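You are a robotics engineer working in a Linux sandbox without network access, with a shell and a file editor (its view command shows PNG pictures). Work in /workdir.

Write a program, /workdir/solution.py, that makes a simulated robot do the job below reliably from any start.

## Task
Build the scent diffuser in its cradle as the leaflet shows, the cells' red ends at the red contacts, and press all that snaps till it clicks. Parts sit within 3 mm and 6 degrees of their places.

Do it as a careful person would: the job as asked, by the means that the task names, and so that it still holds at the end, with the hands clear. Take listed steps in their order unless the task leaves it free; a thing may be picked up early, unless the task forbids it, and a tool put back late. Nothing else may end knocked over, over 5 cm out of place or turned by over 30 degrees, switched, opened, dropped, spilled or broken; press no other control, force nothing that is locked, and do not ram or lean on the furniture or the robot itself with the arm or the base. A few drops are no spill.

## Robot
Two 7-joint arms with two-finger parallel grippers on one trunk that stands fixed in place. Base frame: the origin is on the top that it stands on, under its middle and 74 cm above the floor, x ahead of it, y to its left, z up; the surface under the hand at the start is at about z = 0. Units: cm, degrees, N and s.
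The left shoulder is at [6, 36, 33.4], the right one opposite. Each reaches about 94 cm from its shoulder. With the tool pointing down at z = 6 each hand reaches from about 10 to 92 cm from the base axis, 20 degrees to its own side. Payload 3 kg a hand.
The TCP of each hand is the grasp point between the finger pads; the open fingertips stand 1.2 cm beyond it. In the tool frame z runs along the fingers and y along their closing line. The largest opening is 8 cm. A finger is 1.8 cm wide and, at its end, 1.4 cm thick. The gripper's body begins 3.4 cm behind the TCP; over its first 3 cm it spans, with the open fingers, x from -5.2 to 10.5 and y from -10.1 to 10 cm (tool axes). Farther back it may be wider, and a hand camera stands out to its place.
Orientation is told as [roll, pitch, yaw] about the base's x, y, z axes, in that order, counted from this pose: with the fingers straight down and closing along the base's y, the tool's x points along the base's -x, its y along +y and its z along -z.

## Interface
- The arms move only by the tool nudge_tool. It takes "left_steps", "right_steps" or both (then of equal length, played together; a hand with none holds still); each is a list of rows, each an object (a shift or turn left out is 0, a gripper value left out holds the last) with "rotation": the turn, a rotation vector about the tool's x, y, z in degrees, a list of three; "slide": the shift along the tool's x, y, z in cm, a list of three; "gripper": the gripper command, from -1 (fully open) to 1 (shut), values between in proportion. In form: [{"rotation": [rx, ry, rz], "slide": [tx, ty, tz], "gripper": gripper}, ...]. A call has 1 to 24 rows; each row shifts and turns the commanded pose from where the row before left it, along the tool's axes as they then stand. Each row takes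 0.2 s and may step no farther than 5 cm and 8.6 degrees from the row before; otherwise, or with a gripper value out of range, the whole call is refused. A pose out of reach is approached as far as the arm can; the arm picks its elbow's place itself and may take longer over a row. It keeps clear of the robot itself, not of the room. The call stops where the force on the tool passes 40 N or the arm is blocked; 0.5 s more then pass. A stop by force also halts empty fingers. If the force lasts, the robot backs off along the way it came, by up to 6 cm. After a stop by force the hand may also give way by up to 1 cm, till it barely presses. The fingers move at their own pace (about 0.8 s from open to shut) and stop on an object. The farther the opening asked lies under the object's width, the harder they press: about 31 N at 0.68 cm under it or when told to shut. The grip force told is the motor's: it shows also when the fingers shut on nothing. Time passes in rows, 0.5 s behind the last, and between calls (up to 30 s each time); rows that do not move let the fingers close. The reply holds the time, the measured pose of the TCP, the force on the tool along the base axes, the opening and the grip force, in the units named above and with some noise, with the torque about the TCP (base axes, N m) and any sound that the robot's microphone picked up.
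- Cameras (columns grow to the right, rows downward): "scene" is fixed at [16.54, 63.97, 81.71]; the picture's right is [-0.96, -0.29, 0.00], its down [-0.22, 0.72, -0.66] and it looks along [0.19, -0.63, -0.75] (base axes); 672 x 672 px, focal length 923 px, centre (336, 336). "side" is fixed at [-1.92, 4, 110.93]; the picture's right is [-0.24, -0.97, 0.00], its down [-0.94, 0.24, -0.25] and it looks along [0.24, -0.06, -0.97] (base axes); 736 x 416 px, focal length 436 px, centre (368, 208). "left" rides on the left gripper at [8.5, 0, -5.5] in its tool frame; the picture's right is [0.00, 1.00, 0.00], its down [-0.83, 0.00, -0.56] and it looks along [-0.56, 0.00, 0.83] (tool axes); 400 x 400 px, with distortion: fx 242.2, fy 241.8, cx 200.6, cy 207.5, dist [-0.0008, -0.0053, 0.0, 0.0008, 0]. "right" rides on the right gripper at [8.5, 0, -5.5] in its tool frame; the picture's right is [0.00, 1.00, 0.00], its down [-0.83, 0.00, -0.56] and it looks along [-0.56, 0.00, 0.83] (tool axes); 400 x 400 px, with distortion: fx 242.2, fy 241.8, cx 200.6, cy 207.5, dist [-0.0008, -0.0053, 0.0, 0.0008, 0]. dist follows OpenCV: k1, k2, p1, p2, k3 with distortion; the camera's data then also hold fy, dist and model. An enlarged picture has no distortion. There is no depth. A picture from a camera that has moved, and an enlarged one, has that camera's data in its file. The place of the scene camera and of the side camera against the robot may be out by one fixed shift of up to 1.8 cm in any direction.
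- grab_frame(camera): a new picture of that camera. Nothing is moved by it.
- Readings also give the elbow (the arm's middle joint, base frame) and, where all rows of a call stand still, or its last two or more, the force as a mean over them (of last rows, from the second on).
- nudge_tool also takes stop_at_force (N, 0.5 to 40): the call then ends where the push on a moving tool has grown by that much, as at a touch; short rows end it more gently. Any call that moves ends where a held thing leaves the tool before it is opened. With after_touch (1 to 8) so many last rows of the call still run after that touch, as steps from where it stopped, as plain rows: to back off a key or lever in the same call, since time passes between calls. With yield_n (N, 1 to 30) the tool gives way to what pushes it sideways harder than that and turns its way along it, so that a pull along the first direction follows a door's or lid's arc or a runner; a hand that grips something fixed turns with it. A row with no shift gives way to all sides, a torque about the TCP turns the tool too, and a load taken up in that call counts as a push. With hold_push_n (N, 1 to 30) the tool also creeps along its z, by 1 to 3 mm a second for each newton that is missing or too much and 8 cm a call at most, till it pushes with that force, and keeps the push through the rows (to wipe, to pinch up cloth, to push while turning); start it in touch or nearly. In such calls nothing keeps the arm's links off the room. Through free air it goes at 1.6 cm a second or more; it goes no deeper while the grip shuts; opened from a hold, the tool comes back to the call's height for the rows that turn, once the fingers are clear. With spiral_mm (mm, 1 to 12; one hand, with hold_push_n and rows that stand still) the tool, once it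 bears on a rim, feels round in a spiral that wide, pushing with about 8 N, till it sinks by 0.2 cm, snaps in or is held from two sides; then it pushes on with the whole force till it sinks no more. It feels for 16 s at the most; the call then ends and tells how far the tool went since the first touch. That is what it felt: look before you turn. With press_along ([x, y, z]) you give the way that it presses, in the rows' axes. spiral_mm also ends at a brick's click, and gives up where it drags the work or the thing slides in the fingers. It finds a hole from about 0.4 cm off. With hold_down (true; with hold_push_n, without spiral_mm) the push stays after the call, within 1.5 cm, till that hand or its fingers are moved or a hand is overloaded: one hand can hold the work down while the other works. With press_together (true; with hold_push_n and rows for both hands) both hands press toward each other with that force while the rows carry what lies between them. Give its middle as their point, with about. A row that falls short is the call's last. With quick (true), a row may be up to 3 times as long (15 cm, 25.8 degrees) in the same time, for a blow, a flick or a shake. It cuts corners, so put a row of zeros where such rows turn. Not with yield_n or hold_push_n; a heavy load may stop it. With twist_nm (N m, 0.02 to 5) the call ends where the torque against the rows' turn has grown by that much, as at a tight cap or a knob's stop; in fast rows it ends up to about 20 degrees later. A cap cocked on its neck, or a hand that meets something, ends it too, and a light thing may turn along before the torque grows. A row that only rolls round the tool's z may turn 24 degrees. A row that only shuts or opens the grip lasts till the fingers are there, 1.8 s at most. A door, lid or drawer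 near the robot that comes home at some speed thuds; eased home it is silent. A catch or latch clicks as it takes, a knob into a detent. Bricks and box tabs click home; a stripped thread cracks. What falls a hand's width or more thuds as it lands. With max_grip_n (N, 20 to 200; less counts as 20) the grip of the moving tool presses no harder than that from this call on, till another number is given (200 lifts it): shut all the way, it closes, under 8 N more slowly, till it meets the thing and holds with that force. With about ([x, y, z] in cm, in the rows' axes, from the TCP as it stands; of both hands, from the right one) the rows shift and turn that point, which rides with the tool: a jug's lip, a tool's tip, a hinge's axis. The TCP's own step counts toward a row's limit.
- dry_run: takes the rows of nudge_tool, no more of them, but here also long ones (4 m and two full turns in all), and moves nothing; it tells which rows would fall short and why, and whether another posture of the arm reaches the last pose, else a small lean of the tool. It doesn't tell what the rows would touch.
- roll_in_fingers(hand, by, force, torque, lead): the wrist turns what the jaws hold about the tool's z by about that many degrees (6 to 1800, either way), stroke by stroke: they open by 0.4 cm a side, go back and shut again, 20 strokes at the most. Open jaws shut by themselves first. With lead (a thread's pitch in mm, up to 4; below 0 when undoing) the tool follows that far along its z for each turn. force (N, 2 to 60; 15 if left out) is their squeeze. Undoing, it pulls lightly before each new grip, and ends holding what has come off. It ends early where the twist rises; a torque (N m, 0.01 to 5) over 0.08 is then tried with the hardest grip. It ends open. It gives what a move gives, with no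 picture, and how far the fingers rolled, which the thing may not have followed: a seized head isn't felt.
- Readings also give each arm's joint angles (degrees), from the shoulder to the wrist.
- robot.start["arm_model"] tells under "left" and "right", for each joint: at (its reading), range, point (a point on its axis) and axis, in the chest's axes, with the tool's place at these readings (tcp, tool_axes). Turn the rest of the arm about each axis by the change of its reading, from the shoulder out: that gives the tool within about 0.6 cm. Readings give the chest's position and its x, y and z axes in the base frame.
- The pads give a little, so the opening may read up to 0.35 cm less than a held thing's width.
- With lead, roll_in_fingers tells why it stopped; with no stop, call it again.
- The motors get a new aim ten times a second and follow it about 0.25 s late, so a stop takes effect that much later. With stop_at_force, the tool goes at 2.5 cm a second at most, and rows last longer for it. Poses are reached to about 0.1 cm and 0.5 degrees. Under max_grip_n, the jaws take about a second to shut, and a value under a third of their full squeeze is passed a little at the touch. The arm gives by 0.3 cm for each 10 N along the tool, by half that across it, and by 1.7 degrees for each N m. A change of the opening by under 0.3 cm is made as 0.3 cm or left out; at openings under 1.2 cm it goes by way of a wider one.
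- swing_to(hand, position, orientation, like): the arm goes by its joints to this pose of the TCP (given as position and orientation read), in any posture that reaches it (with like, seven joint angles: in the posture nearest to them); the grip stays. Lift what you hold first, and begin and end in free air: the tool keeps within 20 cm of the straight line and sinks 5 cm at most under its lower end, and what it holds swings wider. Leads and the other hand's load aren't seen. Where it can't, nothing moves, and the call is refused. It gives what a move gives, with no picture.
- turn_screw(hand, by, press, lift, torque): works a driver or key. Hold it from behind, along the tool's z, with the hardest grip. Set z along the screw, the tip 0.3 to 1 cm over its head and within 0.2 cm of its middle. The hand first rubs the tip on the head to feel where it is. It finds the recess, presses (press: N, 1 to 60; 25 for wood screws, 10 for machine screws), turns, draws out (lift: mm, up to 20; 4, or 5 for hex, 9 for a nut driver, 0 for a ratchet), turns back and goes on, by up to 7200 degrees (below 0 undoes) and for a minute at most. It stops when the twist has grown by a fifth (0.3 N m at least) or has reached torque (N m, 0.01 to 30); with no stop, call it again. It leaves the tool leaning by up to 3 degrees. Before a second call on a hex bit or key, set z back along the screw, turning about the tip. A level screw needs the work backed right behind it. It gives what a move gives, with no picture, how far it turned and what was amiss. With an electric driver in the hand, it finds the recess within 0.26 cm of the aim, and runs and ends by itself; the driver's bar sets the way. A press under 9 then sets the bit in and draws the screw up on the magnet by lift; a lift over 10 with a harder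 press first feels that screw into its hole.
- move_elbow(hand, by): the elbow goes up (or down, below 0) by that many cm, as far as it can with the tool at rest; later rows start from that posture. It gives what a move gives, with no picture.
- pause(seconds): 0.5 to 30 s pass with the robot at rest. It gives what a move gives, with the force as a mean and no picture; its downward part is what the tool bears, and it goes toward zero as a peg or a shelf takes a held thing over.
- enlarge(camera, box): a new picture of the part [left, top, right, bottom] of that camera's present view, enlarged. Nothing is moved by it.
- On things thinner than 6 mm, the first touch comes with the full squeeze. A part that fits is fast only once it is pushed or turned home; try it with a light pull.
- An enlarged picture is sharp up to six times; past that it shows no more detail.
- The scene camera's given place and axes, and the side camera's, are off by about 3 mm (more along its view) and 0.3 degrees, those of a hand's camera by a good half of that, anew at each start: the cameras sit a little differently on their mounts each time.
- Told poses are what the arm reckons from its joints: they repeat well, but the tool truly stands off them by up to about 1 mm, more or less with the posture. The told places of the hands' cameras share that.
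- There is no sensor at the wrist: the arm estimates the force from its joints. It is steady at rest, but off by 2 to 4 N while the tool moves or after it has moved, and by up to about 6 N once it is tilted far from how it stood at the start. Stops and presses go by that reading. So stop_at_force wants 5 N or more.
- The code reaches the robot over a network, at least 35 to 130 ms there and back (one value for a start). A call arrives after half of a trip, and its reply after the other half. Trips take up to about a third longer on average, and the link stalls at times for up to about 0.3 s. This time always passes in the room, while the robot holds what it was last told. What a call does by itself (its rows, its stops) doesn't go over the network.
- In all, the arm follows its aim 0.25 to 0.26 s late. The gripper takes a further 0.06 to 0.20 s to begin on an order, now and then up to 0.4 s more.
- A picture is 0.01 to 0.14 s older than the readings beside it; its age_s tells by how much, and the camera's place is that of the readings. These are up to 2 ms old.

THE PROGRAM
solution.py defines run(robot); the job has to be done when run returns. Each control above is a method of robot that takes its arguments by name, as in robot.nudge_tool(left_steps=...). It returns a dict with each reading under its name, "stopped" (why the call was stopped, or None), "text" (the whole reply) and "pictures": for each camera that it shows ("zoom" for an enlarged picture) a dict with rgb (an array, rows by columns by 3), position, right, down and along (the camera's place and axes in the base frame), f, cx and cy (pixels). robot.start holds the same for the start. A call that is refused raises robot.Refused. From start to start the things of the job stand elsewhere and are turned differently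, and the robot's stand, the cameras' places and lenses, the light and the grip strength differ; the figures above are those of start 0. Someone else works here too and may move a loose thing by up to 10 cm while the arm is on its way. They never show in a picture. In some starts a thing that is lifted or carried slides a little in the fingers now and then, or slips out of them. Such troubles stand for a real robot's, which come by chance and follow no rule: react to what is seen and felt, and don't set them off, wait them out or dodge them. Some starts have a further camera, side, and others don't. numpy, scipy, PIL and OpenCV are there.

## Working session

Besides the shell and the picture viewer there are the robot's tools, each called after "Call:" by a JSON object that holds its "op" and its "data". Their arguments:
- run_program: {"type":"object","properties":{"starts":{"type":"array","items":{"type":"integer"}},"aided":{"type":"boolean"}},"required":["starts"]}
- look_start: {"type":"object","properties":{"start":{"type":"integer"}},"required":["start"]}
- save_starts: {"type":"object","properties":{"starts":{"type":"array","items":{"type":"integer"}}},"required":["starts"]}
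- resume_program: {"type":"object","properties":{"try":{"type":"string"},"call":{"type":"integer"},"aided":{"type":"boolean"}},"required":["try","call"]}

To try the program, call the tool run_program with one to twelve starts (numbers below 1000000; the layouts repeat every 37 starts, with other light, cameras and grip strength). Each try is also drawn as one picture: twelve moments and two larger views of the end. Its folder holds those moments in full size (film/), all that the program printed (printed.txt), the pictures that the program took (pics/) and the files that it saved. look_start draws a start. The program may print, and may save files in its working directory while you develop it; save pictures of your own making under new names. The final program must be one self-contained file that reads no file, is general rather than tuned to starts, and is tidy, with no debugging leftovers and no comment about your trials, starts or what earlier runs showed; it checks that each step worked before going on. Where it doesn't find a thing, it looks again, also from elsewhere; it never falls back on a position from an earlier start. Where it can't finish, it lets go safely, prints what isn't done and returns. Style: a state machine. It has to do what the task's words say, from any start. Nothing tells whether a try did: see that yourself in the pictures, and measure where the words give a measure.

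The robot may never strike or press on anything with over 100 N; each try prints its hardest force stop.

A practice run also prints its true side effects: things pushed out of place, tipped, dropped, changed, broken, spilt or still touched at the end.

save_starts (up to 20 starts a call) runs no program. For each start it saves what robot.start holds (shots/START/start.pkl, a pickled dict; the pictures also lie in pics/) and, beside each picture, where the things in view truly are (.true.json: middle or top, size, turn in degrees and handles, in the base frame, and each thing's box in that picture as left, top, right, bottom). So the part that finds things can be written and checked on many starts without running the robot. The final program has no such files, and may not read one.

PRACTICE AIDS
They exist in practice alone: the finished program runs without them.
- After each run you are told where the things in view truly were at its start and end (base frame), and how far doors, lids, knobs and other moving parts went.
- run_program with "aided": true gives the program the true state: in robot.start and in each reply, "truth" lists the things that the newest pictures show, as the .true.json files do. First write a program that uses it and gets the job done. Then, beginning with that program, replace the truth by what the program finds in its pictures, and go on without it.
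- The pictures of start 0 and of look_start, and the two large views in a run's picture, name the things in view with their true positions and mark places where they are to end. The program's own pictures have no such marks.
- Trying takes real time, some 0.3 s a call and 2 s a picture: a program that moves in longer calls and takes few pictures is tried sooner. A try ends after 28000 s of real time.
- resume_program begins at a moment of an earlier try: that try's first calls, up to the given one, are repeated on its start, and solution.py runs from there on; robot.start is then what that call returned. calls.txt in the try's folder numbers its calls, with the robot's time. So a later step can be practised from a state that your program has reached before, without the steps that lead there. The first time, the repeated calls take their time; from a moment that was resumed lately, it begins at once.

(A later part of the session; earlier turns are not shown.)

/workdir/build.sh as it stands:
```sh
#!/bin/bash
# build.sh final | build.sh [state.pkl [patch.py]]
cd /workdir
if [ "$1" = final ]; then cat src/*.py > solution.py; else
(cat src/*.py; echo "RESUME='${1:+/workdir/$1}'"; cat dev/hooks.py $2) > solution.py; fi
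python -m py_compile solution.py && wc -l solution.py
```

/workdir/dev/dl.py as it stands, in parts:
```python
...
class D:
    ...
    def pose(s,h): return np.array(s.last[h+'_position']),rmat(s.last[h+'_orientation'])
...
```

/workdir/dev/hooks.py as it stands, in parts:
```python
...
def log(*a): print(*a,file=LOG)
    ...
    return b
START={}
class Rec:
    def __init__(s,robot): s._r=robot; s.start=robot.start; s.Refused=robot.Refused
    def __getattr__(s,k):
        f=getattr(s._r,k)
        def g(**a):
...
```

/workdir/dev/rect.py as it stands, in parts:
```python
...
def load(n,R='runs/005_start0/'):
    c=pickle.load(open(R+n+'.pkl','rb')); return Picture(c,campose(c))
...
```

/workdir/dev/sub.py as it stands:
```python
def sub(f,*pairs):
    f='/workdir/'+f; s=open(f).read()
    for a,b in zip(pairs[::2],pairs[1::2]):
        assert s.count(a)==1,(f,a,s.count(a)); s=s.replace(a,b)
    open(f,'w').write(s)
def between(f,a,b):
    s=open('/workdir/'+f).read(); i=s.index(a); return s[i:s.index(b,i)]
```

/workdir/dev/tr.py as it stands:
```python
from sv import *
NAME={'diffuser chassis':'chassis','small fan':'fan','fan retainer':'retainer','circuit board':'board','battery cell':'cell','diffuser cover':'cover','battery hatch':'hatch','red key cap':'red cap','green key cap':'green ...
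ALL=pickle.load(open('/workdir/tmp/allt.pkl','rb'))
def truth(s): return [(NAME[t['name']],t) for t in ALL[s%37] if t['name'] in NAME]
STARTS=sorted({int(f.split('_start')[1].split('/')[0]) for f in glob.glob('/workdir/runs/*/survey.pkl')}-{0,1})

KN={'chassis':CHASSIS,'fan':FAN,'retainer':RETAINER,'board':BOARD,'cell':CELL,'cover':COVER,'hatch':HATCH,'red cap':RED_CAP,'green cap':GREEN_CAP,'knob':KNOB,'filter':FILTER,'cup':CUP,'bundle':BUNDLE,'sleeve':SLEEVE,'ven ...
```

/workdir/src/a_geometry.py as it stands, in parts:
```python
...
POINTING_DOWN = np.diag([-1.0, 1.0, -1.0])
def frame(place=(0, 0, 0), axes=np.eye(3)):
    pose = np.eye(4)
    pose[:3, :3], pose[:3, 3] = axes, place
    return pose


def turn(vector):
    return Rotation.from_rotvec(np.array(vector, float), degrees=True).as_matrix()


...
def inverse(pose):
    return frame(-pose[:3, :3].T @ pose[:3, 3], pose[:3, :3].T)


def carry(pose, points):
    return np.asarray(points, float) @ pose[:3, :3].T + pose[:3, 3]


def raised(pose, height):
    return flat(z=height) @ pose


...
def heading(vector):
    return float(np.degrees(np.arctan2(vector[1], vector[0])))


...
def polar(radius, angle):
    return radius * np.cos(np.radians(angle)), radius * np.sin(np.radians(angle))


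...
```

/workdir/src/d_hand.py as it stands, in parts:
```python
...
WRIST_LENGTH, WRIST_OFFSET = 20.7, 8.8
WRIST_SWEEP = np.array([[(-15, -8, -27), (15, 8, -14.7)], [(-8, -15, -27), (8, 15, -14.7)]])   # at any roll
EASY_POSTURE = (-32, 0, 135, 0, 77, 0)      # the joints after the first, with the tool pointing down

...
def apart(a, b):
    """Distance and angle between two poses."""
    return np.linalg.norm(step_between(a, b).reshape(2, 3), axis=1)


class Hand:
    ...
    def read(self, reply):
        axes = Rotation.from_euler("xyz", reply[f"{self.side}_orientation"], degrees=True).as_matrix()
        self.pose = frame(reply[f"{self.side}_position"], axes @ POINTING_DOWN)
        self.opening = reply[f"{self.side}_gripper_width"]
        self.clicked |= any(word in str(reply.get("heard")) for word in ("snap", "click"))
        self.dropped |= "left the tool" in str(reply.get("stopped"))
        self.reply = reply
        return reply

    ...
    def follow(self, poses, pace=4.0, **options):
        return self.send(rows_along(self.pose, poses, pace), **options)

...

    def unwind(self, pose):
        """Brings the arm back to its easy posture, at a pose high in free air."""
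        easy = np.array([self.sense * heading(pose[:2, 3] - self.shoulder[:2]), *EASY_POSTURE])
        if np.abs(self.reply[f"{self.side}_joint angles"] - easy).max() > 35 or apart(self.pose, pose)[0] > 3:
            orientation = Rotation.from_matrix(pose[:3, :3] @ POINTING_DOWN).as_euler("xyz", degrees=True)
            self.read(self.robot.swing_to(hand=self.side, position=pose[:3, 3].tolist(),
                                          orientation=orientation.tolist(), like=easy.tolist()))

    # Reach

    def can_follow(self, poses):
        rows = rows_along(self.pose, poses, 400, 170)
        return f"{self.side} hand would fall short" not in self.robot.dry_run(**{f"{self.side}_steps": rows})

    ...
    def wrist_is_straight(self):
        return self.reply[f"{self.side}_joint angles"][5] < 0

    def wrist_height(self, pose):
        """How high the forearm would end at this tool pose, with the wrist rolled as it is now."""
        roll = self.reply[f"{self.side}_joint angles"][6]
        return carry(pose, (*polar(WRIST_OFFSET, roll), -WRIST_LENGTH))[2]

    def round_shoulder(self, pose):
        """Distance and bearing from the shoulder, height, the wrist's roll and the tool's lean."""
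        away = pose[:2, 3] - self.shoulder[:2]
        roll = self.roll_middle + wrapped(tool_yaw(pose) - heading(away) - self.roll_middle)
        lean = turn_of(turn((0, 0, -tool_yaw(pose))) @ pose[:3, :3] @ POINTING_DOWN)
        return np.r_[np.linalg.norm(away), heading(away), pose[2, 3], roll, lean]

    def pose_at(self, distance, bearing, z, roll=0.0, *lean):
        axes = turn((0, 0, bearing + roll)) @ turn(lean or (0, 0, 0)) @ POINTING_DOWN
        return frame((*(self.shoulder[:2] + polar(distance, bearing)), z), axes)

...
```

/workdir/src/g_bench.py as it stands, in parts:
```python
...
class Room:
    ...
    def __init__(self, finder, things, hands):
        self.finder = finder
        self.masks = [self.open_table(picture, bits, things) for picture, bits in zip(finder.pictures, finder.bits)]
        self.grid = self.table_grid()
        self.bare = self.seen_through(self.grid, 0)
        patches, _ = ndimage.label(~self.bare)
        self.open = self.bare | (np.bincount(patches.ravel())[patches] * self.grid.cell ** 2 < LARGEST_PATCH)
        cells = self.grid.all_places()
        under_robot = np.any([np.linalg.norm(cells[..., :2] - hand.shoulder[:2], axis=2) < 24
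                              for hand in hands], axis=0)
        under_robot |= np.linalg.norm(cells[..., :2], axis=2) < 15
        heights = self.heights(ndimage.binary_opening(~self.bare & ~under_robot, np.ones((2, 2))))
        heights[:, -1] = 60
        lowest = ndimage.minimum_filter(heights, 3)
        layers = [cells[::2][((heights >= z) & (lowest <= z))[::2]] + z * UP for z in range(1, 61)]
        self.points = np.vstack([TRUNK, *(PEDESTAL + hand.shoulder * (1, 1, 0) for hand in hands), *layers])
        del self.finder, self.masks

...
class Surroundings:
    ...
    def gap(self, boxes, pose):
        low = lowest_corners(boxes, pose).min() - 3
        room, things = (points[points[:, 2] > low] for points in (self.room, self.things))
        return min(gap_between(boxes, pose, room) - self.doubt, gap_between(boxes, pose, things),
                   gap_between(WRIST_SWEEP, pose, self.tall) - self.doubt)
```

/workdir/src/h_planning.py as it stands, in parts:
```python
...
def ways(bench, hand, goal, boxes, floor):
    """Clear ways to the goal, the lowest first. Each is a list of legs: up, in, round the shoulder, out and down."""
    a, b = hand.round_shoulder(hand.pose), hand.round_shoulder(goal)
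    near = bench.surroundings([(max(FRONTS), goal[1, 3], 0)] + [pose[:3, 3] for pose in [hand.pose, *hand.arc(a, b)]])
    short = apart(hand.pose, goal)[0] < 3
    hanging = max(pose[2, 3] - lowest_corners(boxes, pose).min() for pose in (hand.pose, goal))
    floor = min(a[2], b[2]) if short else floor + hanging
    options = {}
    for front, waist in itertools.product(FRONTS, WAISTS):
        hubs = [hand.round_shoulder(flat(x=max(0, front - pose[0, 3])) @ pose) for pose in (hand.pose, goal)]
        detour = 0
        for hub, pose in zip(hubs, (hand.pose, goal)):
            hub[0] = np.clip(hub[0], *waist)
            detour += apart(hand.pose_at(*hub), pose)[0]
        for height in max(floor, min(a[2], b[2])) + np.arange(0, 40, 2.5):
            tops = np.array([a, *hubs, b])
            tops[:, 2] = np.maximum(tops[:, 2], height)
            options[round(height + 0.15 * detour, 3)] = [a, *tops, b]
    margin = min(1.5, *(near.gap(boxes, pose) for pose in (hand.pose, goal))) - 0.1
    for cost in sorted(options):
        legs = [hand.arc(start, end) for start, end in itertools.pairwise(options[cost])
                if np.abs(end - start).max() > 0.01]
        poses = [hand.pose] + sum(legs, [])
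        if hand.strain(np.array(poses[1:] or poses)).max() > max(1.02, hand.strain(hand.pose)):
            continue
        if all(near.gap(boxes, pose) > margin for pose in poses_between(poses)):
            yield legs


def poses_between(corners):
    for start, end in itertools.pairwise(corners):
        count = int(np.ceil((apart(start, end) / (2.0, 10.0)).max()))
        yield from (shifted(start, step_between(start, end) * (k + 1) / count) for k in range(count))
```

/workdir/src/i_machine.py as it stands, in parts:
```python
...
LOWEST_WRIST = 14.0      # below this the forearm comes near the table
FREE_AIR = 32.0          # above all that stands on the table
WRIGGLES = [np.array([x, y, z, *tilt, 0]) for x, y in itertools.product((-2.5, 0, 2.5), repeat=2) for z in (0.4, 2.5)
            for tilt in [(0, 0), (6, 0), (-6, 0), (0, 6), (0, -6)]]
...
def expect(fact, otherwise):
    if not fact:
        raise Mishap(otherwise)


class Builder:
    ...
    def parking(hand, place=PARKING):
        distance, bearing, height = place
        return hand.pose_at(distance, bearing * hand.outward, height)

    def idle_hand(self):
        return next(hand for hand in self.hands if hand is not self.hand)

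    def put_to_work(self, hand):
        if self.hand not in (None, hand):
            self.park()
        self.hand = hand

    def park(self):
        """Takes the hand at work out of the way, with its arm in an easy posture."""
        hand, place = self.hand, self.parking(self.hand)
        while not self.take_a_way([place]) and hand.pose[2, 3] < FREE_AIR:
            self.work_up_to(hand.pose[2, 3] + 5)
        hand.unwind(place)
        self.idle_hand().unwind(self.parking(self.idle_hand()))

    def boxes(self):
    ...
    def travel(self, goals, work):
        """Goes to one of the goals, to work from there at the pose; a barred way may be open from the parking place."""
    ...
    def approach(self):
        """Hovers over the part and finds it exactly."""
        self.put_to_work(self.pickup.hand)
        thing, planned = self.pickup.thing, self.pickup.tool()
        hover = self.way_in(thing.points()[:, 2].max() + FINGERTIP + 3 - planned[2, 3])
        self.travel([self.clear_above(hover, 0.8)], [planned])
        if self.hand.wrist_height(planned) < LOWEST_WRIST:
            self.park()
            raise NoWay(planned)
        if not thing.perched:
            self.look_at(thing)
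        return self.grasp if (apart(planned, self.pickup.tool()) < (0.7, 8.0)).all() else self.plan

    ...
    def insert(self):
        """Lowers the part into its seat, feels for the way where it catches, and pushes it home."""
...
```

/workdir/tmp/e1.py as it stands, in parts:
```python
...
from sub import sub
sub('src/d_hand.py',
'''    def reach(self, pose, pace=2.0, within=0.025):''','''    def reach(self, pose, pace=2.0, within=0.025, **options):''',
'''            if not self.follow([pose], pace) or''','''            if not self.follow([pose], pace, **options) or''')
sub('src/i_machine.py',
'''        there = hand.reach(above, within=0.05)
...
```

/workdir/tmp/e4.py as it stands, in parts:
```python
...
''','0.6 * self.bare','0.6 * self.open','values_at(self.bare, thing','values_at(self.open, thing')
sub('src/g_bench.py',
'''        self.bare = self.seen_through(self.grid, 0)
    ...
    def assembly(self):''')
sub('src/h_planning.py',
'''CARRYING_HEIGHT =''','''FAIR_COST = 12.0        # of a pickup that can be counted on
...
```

View /workdir/tmp/v.png

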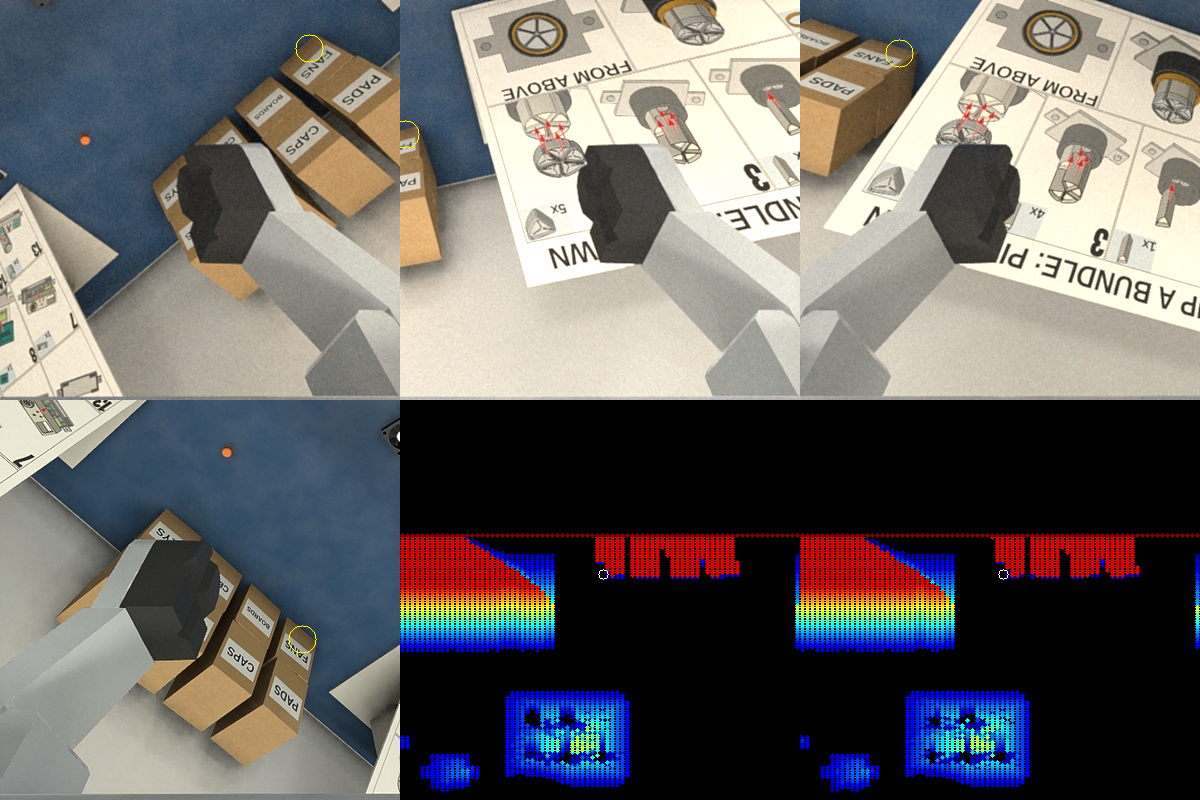

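```bash
cd /workdir && cp -r src tmp/src_ctx15 && cat dev/sub.py && cat dev/p_drop2.py && cat > tmp/e.py <<'E'
import sys; sys.path.insert(0,'dev')
from sub import *
sub('src/g_bench.py','''        patches, _ = ndimage.label(~self.bare)
''','''        patches = ndimage.label(~np.pad(self.bare, 1))[0][1:-1, 1:-1]
''')
sub('src/h_planning.py','''    margin = min(1.5, *(near.gap(boxes, pose) for pose in (hand.pose, goal))) - 0.1
''','''    margin = min(1.5, near.gap(boxes, hand.pose), max(near.gap(boxes, goal), -1.4)) - 0.1

    def clear(pose):
        over_an_end = min(np.linalg.norm((pose - end)[:2, 3]) for end in (hand.pose, goal)) < 3
        return near.gap(boxes, pose) > (margin if over_an_end else max(margin, 0))

''','''        if all(near.gap(boxes, pose) > margin for pose in poses_between(poses)):
''','''        if all(map(clear, poses_between(poses))):
''')
sub('src/i_machine.py','''            self.put_to_work(self.pickup.hand)
            self.travel([over], [over])
            return self.check
''','''            self.put_to_work(self.pickup.hand)
            with suppress(NoWay):
                self.travel([over], [over])
                return self.check
''')
sub('src/d_hand.py','''    def unwind(self, pose):
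        """Brings the arm back to its easy posture, at a pose high in free air."""
        easy =''','''    def unwind(self, pose):
        """Brings the arm back to its easy posture at a pose high in free air, if need be by way of another."""
        distance, bearing, height = self.round_shoulder(pose)[:3]
        for place in itertools.product((distance, distance + 12), (bearing, self.round_shoulder(self.pose)[1] / 2, 0)):
            with suppress(self.robot.Refused):
                self.swing_at_ease(self.pose_at(*place, height))
                break
        self.swing_at_ease(pose)

    def swing_at_ease(self, pose):
        easy =''')
E
python tmp/e.py && cat > dev/p_unw.py <<'E'
def patch(b):
    h=b.hand; G['trace']=1; G['state']='x'; old=Hand.swing_at_ease
    def s(self,pose):
        try: old(self,pose); log('  ok',pose[:3,3],self.pose[:3,3],self.reply[self.side+'_joint angles'])
        except Exception as e: log('  refused',pose[:3,3],e); raise
    Hand.swing_at_ease=s
    log(h.side,h.pose[:3,3],h.reply[h.side+'_joint angles'])
    try: h.unwind(b.parking(h))
    except Exception as e: log('FAIL',e)
    b.hand=None
    return b.finish
E
./build.sh runs/061_start3022/state_440.pkl dev/p_unw.py; sed -n 568,578p runs/061_start3022/calls.txt; wc -l runs/061_start3022/calls.txt
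```

```text
def sub(f,*pairs):
    f='/workdir/'+f; s=open(f).read()
    for a,b in zip(pairs[::2],pairs[1::2]):
        assert s.count(a)==1,(f,a,s.count(a)); s=s.replace(a,b)
    open(f,'w').write(s)
def between(f,a,b):
    s=open('/workdir/'+f).read(); i=s.index(a); return s[i:s.index(b,i)]
def patch(b):
    if int(os.getcwd().split('start')[-1].split('/')[0] if 'start' in os.getcwd() else 0)<0: return
    rng=np.random.default_rng(int(abs(b.hands[0].pose[:3,3].sum())*1000)); done=set(); real=b.align
    def align():
        st,h=b.step,b.hand
        if st not in done and st.kind.tumbles:
            done.add(st)
            if rng.random()<.6:
                off=rng.normal(size=2)*rng.choice([.5,1.6,4.5]); lean=rng.choice([-20,35,48,48])
                b.look_at_held(); h.follow([raised(h.pose,3)],2.)
                goal=shifted(b.tool_over_seat(st.depth+2),(*off,0)); goal[:3,:3]=tool_axes(tool_yaw(goal),lean); goal=b.clear_above(goal,.4)
                if h.can_follow([raised(goal,3),goal]): h.follow([raised(goal,3),goal],2.)
                h.open_to(b.pickup.grip.width+1.2); h.rest(1.); h.dropped=True
                raise Mishap(f'TEST DROP {off} {lean}')
        return real()
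    b.align=align
2552 solution.py
568 573.1 s dry_run
569 573.2 s dry_run
570 573.4 s dry_run
571 573.6 s dry_run
572 573.7 s dry_run
573 573.9 s dry_run
574 575.1 s pause
575 575.9 s nudge_tool
576 575.9 s enlarge
577 578.7 s move_elbow
578 580.0 s dry_run
804 runs/061_start3022/calls.txt
```

Call:
{"op": "resume_program", "data": {"try": "061_start3022", "call": 574, "aided": true}}

```text
start 3022: the program ran to its end; ended at 576 s after 8 calls; force stops 0; side effects: df keeper1 is still touched; picture: runs/062_start3022/film.png
truly, at the start (base frame, cm): diffuser chassis middle [16.6, 16.7, 1.6], turned 25.0 degrees; small fan middle [23.4, 36.9, 0.5], turned -133.0 degrees; circuit board middle [41.6, 45.4, 1.4], turned 85.0 degrees; filter pad middle [44.8, -19.3, 0.5], turned -175.0 degrees; scented tube bundle middle [34.6, -17.7, 3.4], turned 111.0 degrees; fan retainer middle [44.8, 11.3, 0.5], turned -42.0 degrees; fan retainer middle [18.1, 26.4, 0.5], turned 79.0 degrees; battery cell middle [42.5, 4.1, 0.7], turned 58.0 degrees; battery cell middle [40.8, 16.2, 0.7], turned 31.0 degrees; diffuser cover middle [22.4, -22.2, 1.7], turned -84.0 degrees; battery hatch middle [36.2, 33.8, 0.8], turned -107.0 degrees; speed knob middle [32.3, 23.1, 0.8], turned -75.0 degrees; green key cap middle [37.0, -3.4, 0.6], turned -110.0 degrees; red key cap middle [23.5, 3.8, 0.6], turned -7.0 degrees; turret cup middle [41.2, -35.4, 1.7], turned -17.0 degrees; clear sleeve middle [44.9, -11.6, 2.8], turned -115.0 degrees
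truly, at the end (base frame, cm): diffuser chassis middle [29.5, 4.0, 2.2], turned -90.0 degrees; small fan middle [29.6, -1.5, 2.6], turned -180.0 degrees; circuit board middle [41.6, 45.4, 1.4], turned 85.0 degrees; filter pad middle [44.8, -19.3, 0.5], turned -175.0 degrees; scented tube bundle middle [34.6, -17.7, 3.4], turned 111.0 degrees; fan retainer middle [31.1, -3.1, 3.6], turned -42.0 degrees; battery cell middle [42.5, 4.1, 0.7], turned 58.0 degrees; battery cell middle [40.8, 16.2, 0.7], turned 31.0 degrees; diffuser cover middle [22.4, -22.2, 1.7], turned -84.0 degrees; battery hatch middle [36.2, 33.8, 0.8], turned -107.0 degrees; speed knob middle [32.3, 23.1, 0.8], turned -75.0 degrees; green key cap middle [37.0, -3.4, 0.6], turned -110.0 degrees; red key cap middle [23.5, 3.8, 0.6], turned -7.0 degrees; turret cup middle [41.2, -35.4, 1.7], turned -17.0 degrees; clear sleeve middle [44.9, -11.6, 2.8], turned -115.0 degrees; vent cap middle [49.4, 4.0, 1.0], turned 96.0 degrees
Not done: fan retainer, circuit board, cell, cell, cover, battery hatch, red key cap, green key cap, speed knob, filter pad, turret cup, tube bundle, clear sleeve, vent cap
```

```bash
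cd /workdir; cat runs/062_start3022/log.txt | cut -c1-250; python - <<'E'
import pickle
D=pickle.load(open('/workdir/runs/061_start3022/state_440.pkl','rb')) if 0 else None
import glob
S=pickle.load(open(sorted(glob.glob('/workdir/shots/*/start.pkl'))[0],'rb'))
print(S['arm_model']['left'])
E
```

```text
left [36.87 -4.33 35.45] [-39.7, 20.9, 100.2, 115.7, 159.8, -32.4, -143.6]
  refused [22.07 70.44 44.  ] it found no way there; nothing moved
  refused [40.08 19.17 44.  ] it found no way there; nothing moved
  refused [44.01 36.   44.  ] it found no way there; nothing moved
  refused [27.14 81.32 44.  ] it found no way there; nothing moved
  refused [50.84 13.86 44.  ] it found no way there; nothing moved
  refused [56.01 36.   44.  ] it found no way there; nothing moved
  refused [22.07 70.44 44.  ] it found no way there; nothing moved
FAIL it found no way there; nothing moved
== step 3 fan retainer call 7 t 0 real 1
END todo 14 call 7 t 0 real 1
cpu 0.4081489 MB 85
{'at': [15.03, -1.75, 4.96, 130.61, 0.15, 51.14, 19.88], 'range': [[-164.0, 164.0], [-99.0, 99.0], [-164.0, 164.0], [6.0, 174.0], [-164.0, 164.0], [-33.0, 179.0], [-209.0, 119.0]], 'point': [[6.0, 36.0, 0.0], [6.0, 36.0, 0.0], [5.07, 36.25, 31.59], [12.82, 33.43, 31.84], [45.79, 21.48, 14.16], [45.79, 21.48, 14.16], [54.07, 18.49, 3.46]], 'axis': [[0.0, 0.0, -1.0], [0.2593, 0.9658, 0.0], [0.0294, -0.0079, -0.9995], [0.3419, 0.9397, 0.0026], [-0.7322, 0.2646, 0.6276], [0.3403, 0.9403, 0.0006], [0.0, -0.0006, 1.0]], 'slides': [False, False, False, False, False, False, False], 'tcp': [54.07, 18.5, -6.54], 'tool_axes': [[-1.0, 0.0002, 0.0], [0.0002, 1.0, 0.0006], [0.0, 0.0006, -1.0]]}
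```

```bash
cd /workdir/dev && cat > t_fk.py <<'E'
from t_room import *
import glob
np.set_printoptions(precision=1,suppress=True)
S=pickle.load(open(sorted(glob.glob('/workdir/shots/*/start.pkl'))[0],'rb')); M=S['arm_model']['left']
def fk(q):
    T=frame(M['tcp'],np.array(M['tool_axes']).T)
    for a,at,p,ax in reversed(list(zip(q,M['at'],M['point'],M['axis']))):
        T=frame(p,turn(np.multiply(ax,a-at)))@frame(np.negative(p))@T
    return frame(S['chest position'])@T
q0=np.array([-39.7, 20.9, 100.2, 115.7, 159.8, -32.4, -143.6])
for j1 in (-65,0,26,52):
    q1=np.array([j1,*EASY_POSTURE]); print(j1)
    for s in np.linspace(0,1,7): T=fk(q0+(q1-q0)*s); print('  ',T[:3,3],T[:3,2], np.linalg.norm(T[:3,3]-fk(q0)[:3,3]*(1-s)-fk(q1)[:3,3]*s))
E
python t_fk.py; cd ..; grep -l "found no way there" runs/*/log.txt runs/*/printed.txt 2>/dev/null
```

```text
-65
   [36.8 -4.3 35.4] [ 0.2 -0.6 -0.8] 0.0
   [56.5  7.5 33.3] [ 0.6 -0.4 -0.7] 22.404716697446215
   [67.2 22.9 36.7] [ 0.8 -0.4 -0.5] 35.33894043297011
   [68.4 38.3 40.4] [ 0.8 -0.3 -0.6] 39.19293775641644
   [60.7 53.  42.2] [ 0.6 -0.2 -0.8] 34.45004243744977
   [44.6 65.1 42.8] [ 0.4 -0.  -0.9] 21.181146501687213
   [22.2 70.7 43.3] [-0. -0. -1.] 0.0
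0
   [36.8 -4.3 35.4] [ 0.2 -0.6 -0.8] 0.0
   [50.3 -1.4 33.3] [ 0.5 -0.6 -0.7] 13.233677536491456
   [58.1  1.3 36.7] [ 0.6 -0.6 -0.5] 20.34386789204887
   [59.9  4.5 40.4] [ 0.5 -0.7 -0.6] 22.39788889603161
   [57.5 10.8 42.2] [ 0.3 -0.6 -0.8] 19.611487254866393
   [52.3 21.7 42.8] [ 0.2 -0.3 -0.9] 11.904656072967555
   [44.3 36.  43.3] [-0.  0. -1.] 0.0
26
   [36.8 -4.3 35.4] [ 0.2 -0.6 -0.8] 0.0
   [47.3 -4.7 33.3] [ 0.5 -0.6 -0.7] 11.299515453990132
   [52.2 -6.2 36.7] [ 0.5 -0.7 -0.5] 17.234586188644663
   [51.4 -6.8 40.4] [ 0.3 -0.8 -0.6] 19.15780527409883
   [47.7 -3.4 42.2] [ 0.2 -0.6 -0.8] 17.01295287423638
   [43.7  5.7 42.8] [ 0.1 -0.4 -0.9] 10.392363488599624
   [40.5 19.2 43.3] [-0.  0. -1.] 0.0
52
   [36.8 -4.3 35.4] [ 0.2 -0.6 -0.8] 0.0
   [44.1 -7.7 33.3] [ 0.4 -0.6 -0.7] 10.461091340206123
   [ 45.4 -12.7  36.7] [ 0.4 -0.8 -0.5] 16.068103460609883
   [ 40.6 -15.9  40.4] [ 0.1 -0.8 -0.6] 18.26418551103977
   [ 34.  -14.   42.2] [-0.  -0.7 -0.8] 16.595162551139012
   [29.9 -6.1 42.8] [-0.1 -0.4 -0.9] 10.299895772096539
   [29.6  5.8 43.3] [-0.  0. -1.] 0.0
runs/043_start97/log.txt
runs/049_start1033/log.txt
runs/061_start3022/log.txt
runs/062_start3022/log.txt
runs/050_start2021/printed.txt
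```

```bash
cd /workdir && cat > tmp/e.py <<'E'
import sys; sys.path.insert(0,'dev')
from sub import *
sub('src/d_hand.py',between('src/d_hand.py','    def unwind(self, pose):','    # Reach'),'''    def swing_to(self, pose, angles):
        if np.abs(self.angles - angles).max() > 35 or apart(self.pose, pose)[0] > 3:
            orientation = Rotation.from_matrix(pose[:3, :3] @ POINTING_DOWN).as_euler("xyz", degrees=True)
            self.read(self.robot.swing_to(hand=self.side, position=pose[:3, 3].tolist(),
                                          orientation=orientation.tolist(), like=angles.tolist()))

    def unwind(self, pose):
        """Brings the arm back to its easy posture at a pose high in free air; by stages, where one swing won't do."""
        easy = np.array([self.sense * heading(pose[:2, 3] - self.shoulder[:2]), *EASY_POSTURE])
        try:
            self.swing_to(pose, easy)
        except self.robot.Refused:
            nearer = np.array([self.sense * self.round_shoulder(self.pose)[1] / 2, *EASY_POSTURE])
            for angles in [*np.linspace(self.angles, nearer, 4)[1:], (nearer + easy) / 2]:
                stage = self.tool_at(angles)
                self.swing_to(raised(stage, max(0, pose[2, 3] - 5 - stage[2, 3])), angles)
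            self.swing_to(pose, easy)

''','''    def can_follow(self, poses):
''','''    def tool_at(self, angles):
        model = self.robot.start["arm_model"][self.side]
        pose = frame(self.robot.start["chest position"])
        for point, axis, change in zip(model["point"], model["axis"], angles - model["at"]):
            pose = pose @ frame(point, turn(np.multiply(axis, change))) @ inverse(frame(point))
        return pose @ frame(model["tcp"], np.transpose(model["tool_axes"]))

    def can_follow(self, poses):
''','''        self.opening = reply[f"{self.side}_gripper_width"]
''','''        self.opening, self.angles = reply[f"{self.side}_gripper_width"], reply[f"{self.side}_joint angles"]
''','''        return self.reply[f"{self.side}_joint angles"][5] < 0
''','''        return self.angles[5] < 0
''','''        roll = self.reply[f"{self.side}_joint angles"][6]
        return carry(pose, (*polar(WRIST_OFFSET, roll), -WRIST_LENGTH))[2]
''','''        return carry(pose, (*polar(WRIST_OFFSET, self.angles[6]), -WRIST_LENGTH))[2]
''')
E
python tmp/e.py; grep -n "\.reply" src/*.py; python - <<'E'
import pickle,glob
for f in sorted(glob.glob('/workdir/shots/*/start.pkl'))[:40:6]:
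    S=pickle.load(open(f,'rb')); print(S['arm_model']['right']['tool_axes'],S['right_orientation'],S['chest axes'])
E
./build.sh runs/061_start3022/state_440.pkl dev/p_unw.py
```

```text
src/d_hand.py:85:        self.reply = reply
[[-1.0, -0.0004, -0.0001], [-0.0004, 1.0, 0.0], [0.0001, 0.0, -1.0]] [0.0, 0.0, 0.0] [[1.0, 0.0004, 0.0], [-0.0004, 1.0, 0.0], [0.0, 0.0, 1.0]]
[[-1.0, -0.0008, 0.0004], [-0.0008, 1.0, 0.0], [-0.0004, 0.0, -1.0]] [0.0, 0.0, 0.1] [[1.0, 0.0004, 0.0], [-0.0004, 1.0, 0.0], [0.0, 0.0, 1.0]]
[[-1.0, -0.0007, -0.0005], [-0.0007, 1.0, -0.0001], [0.0005, -0.0001, -1.0]] [0.0, 0.0, 0.0] [[1.0, 0.0, 0.0], [0.0, 1.0, 0.0], [0.0, 0.0, 1.0]]
[[-1.0, 0.0022, -0.0001], [0.0021, 1.0, 0.0004], [0.0001, 0.0004, -1.0]] [0.0, 0.0, -0.1] [[1.0, 0.0004, 0.0], [-0.0004, 1.0, 0.0], [0.0, 0.0, 1.0]]
[[-1.0, 0.0003, 0.0003], [0.0003, 1.0, 0.0011], [-0.0002, 0.0011, -1.0]] [0.1, 0.0, 0.0] [[1.0, 0.0, 0.0], [0.0, 1.0, 0.0], [0.0, 0.0, 1.0]]
[[-1.0, -0.0001, 0.0013], [-0.0001, 1.0, -0.0005], [-0.0013, -0.0005, -1.0]] [0.0, 0.1, 0.0] [[1.0, 0.0004, 0.0], [-0.0004, 1.0, 0.0], [0.0, 0.0, 1.0]]
[[-1.0, -0.0003, 0.0002], [-0.0003, 1.0, 0.0004], [-0.0002, 0.0004, -1.0]] [0.0, 0.0, 0.0] [[1.0, 0.0004, 0.0], [-0.0004, 1.0, 0.0], [0.0, 0.0, 1.0]]
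2560 solution.py
```

```bash
cd /workdir && cat > tmp/e.py <<'E'
import sys; sys.path.insert(0,'dev')
from sub import *
sub('src/d_hand.py','''        self.reply = reply
''','')
sub('dev/hooks.py','''START={}
''','''START={}
_read=Hand.read
def read(self,reply): self.reply=reply; return _read(self,reply)
Hand.read=read
''')
E
python tmp/e.py; cat > dev/p_unw.py <<'E'
def patch(b):
    h=b.hand; G['state']='x'; old=Hand.swing_to
    def s(self,pose,a):
        try: old(self,pose,a); log('  ok',pose[:3,3],self.pose[:3,3],self.angles,self.opening)
        except Exception as e: log('  refused',pose[:3,3],a,e); raise
    Hand.swing_to=s
    log(h.side,h.pose[:3,3],h.angles,h.tool_at(np.array(h.angles))[:3,3])
    try: h.unwind(b.parking(h))
    except Exception as e: log('FAIL',e)
    b.hand=None
    return b.finish
E
./build.sh runs/061_start3022/state_440.pkl dev/p_unw.py
```

```text
2562 solution.py
```

Call:
{"op": "resume_program", "data": {"try": "061_start3022", "call": 574, "aided": true}}

```text
start 3022: the program ran to its end; ended at 576 s after 3 calls; force stops 0; side effects: df keeper1 is still touched; picture: runs/063_start3022/film.png
truly, at the start (base frame, cm): diffuser chassis middle [16.6, 16.7, 1.6], turned 25.0 degrees; small fan middle [23.4, 36.9, 0.5], turned -133.0 degrees; circuit board middle [41.6, 45.4, 1.4], turned 85.0 degrees; filter pad middle [44.8, -19.3, 0.5], turned -175.0 degrees; scented tube bundle middle [34.6, -17.7, 3.4], turned 111.0 degrees; fan retainer middle [44.8, 11.3, 0.5], turned -42.0 degrees; fan retainer middle [18.1, 26.4, 0.5], turned 79.0 degrees; battery cell middle [42.5, 4.1, 0.7], turned 58.0 degrees; battery cell middle [40.8, 16.2, 0.7], turned 31.0 degrees; diffuser cover middle [22.4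, -22.2, 1.7], turned -84.0 degrees; battery hatch middle [36.2, 33.8, 0.8], turned -107.0 degrees; speed knob middle [32.3, 23.1, 0.8], turned -75.0 degrees; green key cap middle [37.0, -3.4, 0.6], turned -110.0 degrees; red key cap middle [23.5, 3.8, 0.6], turned -7.0 degrees; turret cup middle [41.2, -35.4, 1.7], turned -17.0 degrees; clear sleeve middle [44.9, -11.6, 2.8], turned -115.0 degrees
truly, at the end (base frame, cm): diffuser chassis middle [29.5, 4.0, 2.2], turned -90.0 degrees; small fan middle [29.6, -1.5, 2.6], turned -180.0 degrees; circuit board middle [41.6, 45.4, 1.4], turned 85.0 degrees; filter pad middle [44.8, -19.3, 0.5], turned -175.0 degrees; scented tube bundle middle [34.6, -17.7, 3.4], turned 111.0 degrees; fan retainer middle [31.1, -3.1, 3.6], turned -42.0 degrees; fan retainer middle [37.1, -5.0, 34.6], turned -129.0 degrees; battery cell middle [42.5, 4.1, 0.7], turned 58.0 degrees; battery cell middle [40.8, 16.2, 0.7], turned 31.0 degrees; diffuser cover middle [22.4, -22.2, 1.7], turned -84.0 degrees; battery hatch middle [36.2, 33.8, 0.8], turned -107.0 degrees; speed knob middle [32.3, 23.1, 0.8], turned -75.0 degrees; green key cap middle [37.0, -3.4, 0.6], turned -110.0 degrees; red key cap middle [23.5, 3.8, 0.6], turned -7.0 degrees; turret cup middle [41.2, -35.4, 1.7], turned -17.0 degrees; clear sleeve middle [44.9, -11.6, 2.8], turned -115.0 degrees
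Not done: fan retainer, circuit board, cell, cell, cover, battery hatch, red key cap, green key cap, speed knob, filter pad, turret cup, tube bundle, clear sleeve, vent cap
```

```bash
cd /workdir; cat runs/063_start3022/log.txt | cut -c1-250; grep -h -B2 "found no way there" runs/043_start97/log.txt runs/049_start1033/log.txt | grep '!!' | cut -c1-200 | uniq | head -6;  cat runs/050_start2021/printed.txt | head
```

```text
left [36.87 -4.33 35.45] [-39.7, 20.9, 100.2, 115.7, 159.8, -32.4, -143.6] [36.85 -4.31 35.44]
  refused [22.07 70.44 44.  ] [-65. -32.   0. 135.   0.  77.   0.] it found no way there; nothing moved
  refused [52.18 -6.23 39.  ] [-17.7    3.27  66.8  122.13 106.53   4.07 -95.73] it found no way there; nothing moved
FAIL it found no way there; nothing moved
== step 3 fan retainer call 2 t 0 real 0
END todo 14 call 2 t 0 real 0
cpu 0.27983188 MB 86
  !! carry: it found no way there; nothing moved call 89 t 125 (array([ 22.05, -70.51,  43.65]), 5.75, [55.7, 48.6, -137.7, 132.8, 30.5, 87.7, -29.8])
  !! set_down: it found no way there; nothing moved call 109 t 126 (array([ 21.97, -70.57,  43.82]), 5.74, [-152.7, 79.2, 131.7, 128.4, -52.8, 113.2, 52.9])
chassis, carry: it found no way there; nothing moved
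cell, carry: the part is gone from the fingers
filter pad, carry: the hand was stopped on its way
clear sleeve, set_down: the hand was stopped on its way
clear sleeve, set_down: the hand was stopped on its way
The diffuser is built.
```

```bash
cd /workdir && cat > dev/p_unw.py <<'E'
def patch(b):
    h=b.hand; G['state']='x'
    def s(pose,a):
        o=Rotation.from_matrix(pose[:3,:3]@POINTING_DOWN).as_euler("xyz",degrees=True)
        try: h.read(h.robot.swing_to(hand=h.side,position=pose[:3,3].tolist(),orientation=o.tolist(),**({} if a is None else dict(like=list(map(float,a)))))); log('  ok',pose[:3,3],h.pose[:3,3],h.angles,h.opening); return True
        except Exception as e: log('  refused',pose[:3,3],a,e)
    q=np.array(h.angles); easy=np.array([26,*EASY_POSTURE])
    for k in (0,.02,.05,.1,.2,.33,.5,.66,.8,1):
        a=q+(easy-q)*k; s(h.tool_at(a),a)
    if abs(h.angles[4])>100:
        for k in (.05,.1,.15,.2,.25,.3,.4):
            a=q+(easy-q)*k; h.follow([h.tool_at(a)]); log(' follow',k,h.pose[:3,3],h.angles,a)
            if s(h.tool_at(easy),easy): break
    b.hand=None
    return b.finish
E
./build.sh runs/061_start3022/state_440.pkl dev/p_unw.py
```

```text
2566 solution.py
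```

Call:
{"op": "resume_program", "data": {"try": "061_start3022", "call": 574}}

```text
start 3022: the program ran to its end; ended at 588 s after 11 calls; force stops 0; side effects: df keeper1 is still touched; picture: runs/064_start3022/film.png
truly, at the start (base frame, cm): diffuser chassis middle [16.6, 16.7, 1.6], turned 25.0 degrees; small fan middle [23.4, 36.9, 0.5], turned -133.0 degrees; circuit board middle [41.6, 45.4, 1.4], turned 85.0 degrees; filter pad middle [44.8, -19.3, 0.5], turned -175.0 degrees; scented tube bundle middle [34.6, -17.7, 3.4], turned 111.0 degrees; fan retainer middle [44.8, 11.3, 0.5], turned -42.0 degrees; fan retainer middle [18.1, 26.4, 0.5], turned 79.0 degrees; battery cell middle [42.5, 4.1, 0.7], turned 58.0 degrees; battery cell middle [40.8, 16.2, 0.7], turned 31.0 degrees; diffuser cover middle [22.4, -22.2, 1.7], turned -84.0 degrees; battery hatch middle [36.2, 33.8, 0.8], turned -107.0 degrees; speed knob middle [32.3, 23.1, 0.8], turned -75.0 degrees; green key cap middle [37.0, -3.4, 0.6], turned -110.0 degrees; red key cap middle [23.5, 3.8, 0.6], turned -7.0 degrees; turret cup middle [41.2, -35.4, 1.7], turned -17.0 degrees; clear sleeve middle [44.9, -11.6, 2.8], turned -115.0 degrees
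truly, at the end (base frame, cm): diffuser chassis middle [29.5, 4.0, 2.2], turned -90.0 degrees; small fan middle [29.6, -1.5, 2.6], turned -180.0 degrees; circuit board middle [41.6, 45.4, 1.4], turned 85.0 degrees; filter pad middle [44.8, -19.3, 0.5], turned -175.0 degrees; scented tube bundle middle [34.6, -17.7, 3.4], turned 111.0 degrees; fan retainer middle [31.1, -3.1, 3.6], turned -42.0 degrees; fan retainer middle [40.4, 19.2, 42.1], turned -117.0 degrees; battery cell middle [42.5, 4.1, 0.7], turned 58.0 degrees; battery cell middle [40.8, 16.2, 0.7], turned 31.0 degrees; diffuser cover middle [22.4, -22.2, 1.7], turned -84.0 degrees; battery hatch middle [36.2, 33.8, 0.8], turned -107.0 degrees; speed knob middle [32.3, 23.1, 0.8], turned -75.0 degrees; green key cap middle [37.0, -3.4, 0.6], turned -110.0 degrees; red key cap middle [23.5, 3.8, 0.6], turned -7.0 degrees; turret cup middle [41.2, -35.4, 1.7], turned -17.0 degrees; clear sleeve middle [44.9, -11.6, 2.8], turned -115.0 degrees
Not done: fan retainer, circuit board, cell, cell, cover, battery hatch, red key cap, green key cap, speed knob, filter pad, turret cup, tube bundle, clear sleeve, vent cap
```

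```bash
cd /workdir; cat runs/064_start3022/log.txt | cut -c1-250
```

```text
  ok [36.85 -4.31 35.44] [36.85 -4.34 35.45] [-39.3, 21.9, 100.8, 116.0, 157.3, -32.6, -141.3] 1.1
  ok [38.31 -4.33 34.74] [38.28 -4.35 34.67] [-37.4, 22.4, 99.5, 116.8, 150.1, -31.2, -134.4] 1.1
  ok [40.42 -4.35 33.94] [40.37 -4.35 33.96] [-36.5, 20.5, 97.1, 117.5, 146.2, -27.7, -131.1] 1.1
  ok [43.68 -4.42 33.24] [43.7  -4.45 33.18] [-33.4, 16.0, 90.7, 117.9, 142.5, -21.3, -128.0] 1.1
  ok [48.84 -4.88 33.77] [48.81 -4.89 33.75] [-24.6, 10.3, 77.2, 117.9, 135.4, -10.7, -122.8] 1.1
  ok [52.21 -6.12 36.63] [52.2  -6.21 36.57] [-15.9, 3.4, 65.0, 122.0, 107.2, 3.8, -96.4] 1.1
  ok [51.4  -6.82 40.44] [51.32 -6.76 40.41] [-6.5, -5.7, 49.7, 125.5, 79.9, 22.6, -71.7] 1.1
  ok [47.82 -3.59 42.22] [47.84 -3.63 42.23] [4.9, -13.7, 33.0, 128.3, 53.7, 39.8, -48.4] 1.1
  ok [44.47  3.45 42.76] [44.4   3.44 42.71] [13.7, -21.3, 19.3, 131.2, 31.7, 55.1, -28.3] 1.1
  ok [40.45 19.2  43.27] [40.42 19.17 43.25] [25.7, -32.0, 0.2, 135.0, 0.4, 77.0, -0.3] 1.1
== step 3 fan retainer call 10 t 588 real 7
END todo 14 call 10 t 588 real 7
cpu 0.28486227 MB 86
```

```bash
cd /workdir && cat > tmp/e.py <<'E'
import sys; sys.path.insert(0,'dev')
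from sub import *
sub('src/d_hand.py',between('src/d_hand.py','    def swing_to(self, pose, angles):','    # Reach'),'''    def swing_to(self, pose, angles):
        """Goes to the pose by the joints, in a posture like these angles; tells whether the arm found a way."""
        orientation = Rotation.from_matrix(pose[:3, :3] @ POINTING_DOWN).as_euler("xyz", degrees=True)
        with suppress(self.robot.Refused):
            self.read(self.robot.swing_to(hand=self.side, position=pose[:3, 3].tolist(),
                                          orientation=orientation.tolist(), like=angles.tolist()))
            return True
        return False

    def unwind(self, pose):
        """Brings the arm back to its easy posture at a pose high in free air; by stages, where one swing won't do."""
        easy, nearer = (np.array([self.sense * bearing, *EASY_POSTURE])
                        for bearing in (self.round_shoulder(pose)[1], self.round_shoulder(self.pose)[1] / 2))
        if (np.abs(self.angles - easy).max() < 35 and apart(self.pose, pose)[0] < 3) or self.swing_to(pose, easy):
            return
        stages = [*np.linspace(self.angles, nearer, 10)[1:], *np.linspace(nearer, easy, 3)[1:]]
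        if all(self.tool_at(angles)[2, 3] > FREE_AIR - 5 for angles in stages):
            for angles in stages:
                self.swing_to(self.tool_at(angles), angles)
            self.swing_to(pose, easy)

''','''EASY_POSTURE = ''','''FREE_AIR = 32.0                             # above all that stands on the table
EASY_POSTURE = ''')
sub('src/i_machine.py','''FREE_AIR = 32.0          # above all that stands on the table
''','','''        hand.unwind(place)
        self.idle_hand().unwind(self.parking(self.idle_hand()))
''','''        for arm in (hand, self.idle_hand()):
            arm.unwind(self.parking(arm))
        expect(apart(hand.pose, place)[0] < 3, "the arm finds no way back")
''')
E
python tmp/e.py; cat > dev/p_unw.py <<'E'
def patch(b):
    h=b.hand; G['state']='x'; old=Hand.swing_to
    def s(self,pose,a):
        r=old(self,pose,a); log('  ',r,pose[:3,3],self.pose[:3,3],self.angles,self.opening); return r
    Hand.swing_to=s
    R=b.hands[1]
    for q in ([55.7, 48.6, -137.7, 132.8, 30.5, 87.7, -29.8],[-152.7, 79.2, 131.7, 128.4, -52.8, 113.2, 52.9]):
        log([R.tool_at(a)[:3,3].round() for a in np.linspace(q,[32,*EASY_POSTURE],7)])
    h.unwind(b.parking(h))
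    b.hand=None
    return b.finish
E
./build.sh runs/061_start3022/state_440.pkl dev/p_unw.py
```

```text
2566 solution.py
```

Call:
{"op": "resume_program", "data": {"try": "061_start3022", "call": 574}}

```text
start 3022: the program ran to its end; ended at 592 s after 14 calls; force stops 0; side effects: df keeper1 is still touched; picture: runs/065_start3022/film.png
truly, at the start (base frame, cm): diffuser chassis middle [16.6, 16.7, 1.6], turned 25.0 degrees; small fan middle [23.4, 36.9, 0.5], turned -133.0 degrees; circuit board middle [41.6, 45.4, 1.4], turned 85.0 degrees; filter pad middle [44.8, -19.3, 0.5], turned -175.0 degrees; scented tube bundle middle [34.6, -17.7, 3.4], turned 111.0 degrees; fan retainer middle [44.8, 11.3, 0.5], turned -42.0 degrees; fan retainer middle [18.1, 26.4, 0.5], turned 79.0 degrees; battery cell middle [42.5, 4.1, 0.7], turned 58.0 degrees; battery cell middle [40.8, 16.2, 0.7], turned 31.0 degrees; diffuser cover middle [22.4, -22.2, 1.7], turned -84.0 degrees; battery hatch middle [36.2, 33.8, 0.8], turned -107.0 degrees; speed knob middle [32.3, 23.1, 0.8], turned -75.0 degrees; green key cap middle [37.0, -3.4, 0.6], turned -110.0 degrees; red key cap middle [23.5, 3.8, 0.6], turned -7.0 degrees; turret cup middle [41.2, -35.4, 1.7], turned -17.0 degrees; clear sleeve middle [44.9, -11.6, 2.8], turned -115.0 degrees
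truly, at the end (base frame, cm): diffuser chassis middle [29.5, 4.0, 2.2], turned -90.0 degrees; small fan middle [29.6, -1.5, 2.6], turned -180.0 degrees; circuit board middle [41.6, 45.4, 1.4], turned 85.0 degrees; filter pad middle [44.8, -19.3, 0.5], turned -175.0 degrees; scented tube bundle middle [34.6, -17.7, 3.4], turned 111.0 degrees; fan retainer middle [31.1, -3.1, 3.6], turned -42.0 degrees; fan retainer middle [22.2, 70.5, 42.9], turned -26.0 degrees; battery cell middle [42.5, 4.1, 0.7], turned 58.0 degrees; battery cell middle [40.8, 16.2, 0.7], turned 31.0 degrees; diffuser cover middle [22.4, -22.2, 1.7], turned -84.0 degrees; battery hatch middle [36.2, 33.8, 0.8], turned -107.0 degrees; speed knob middle [32.3, 23.1, 0.8], turned -75.0 degrees; green key cap middle [37.0, -3.4, 0.6], turned -110.0 degrees; red key cap middle [23.5, 3.8, 0.6], turned -7.0 degrees; turret cup middle [41.2, -35.4, 1.7], turned -17.0 degrees; clear sleeve middle [44.9, -11.6, 2.8], turned -115.0 degrees
Not done: fan retainer, circuit board, cell, cell, cover, battery hatch, red key cap, green key cap, speed knob, filter pad, turret cup, tube bundle, clear sleeve, vent cap
```

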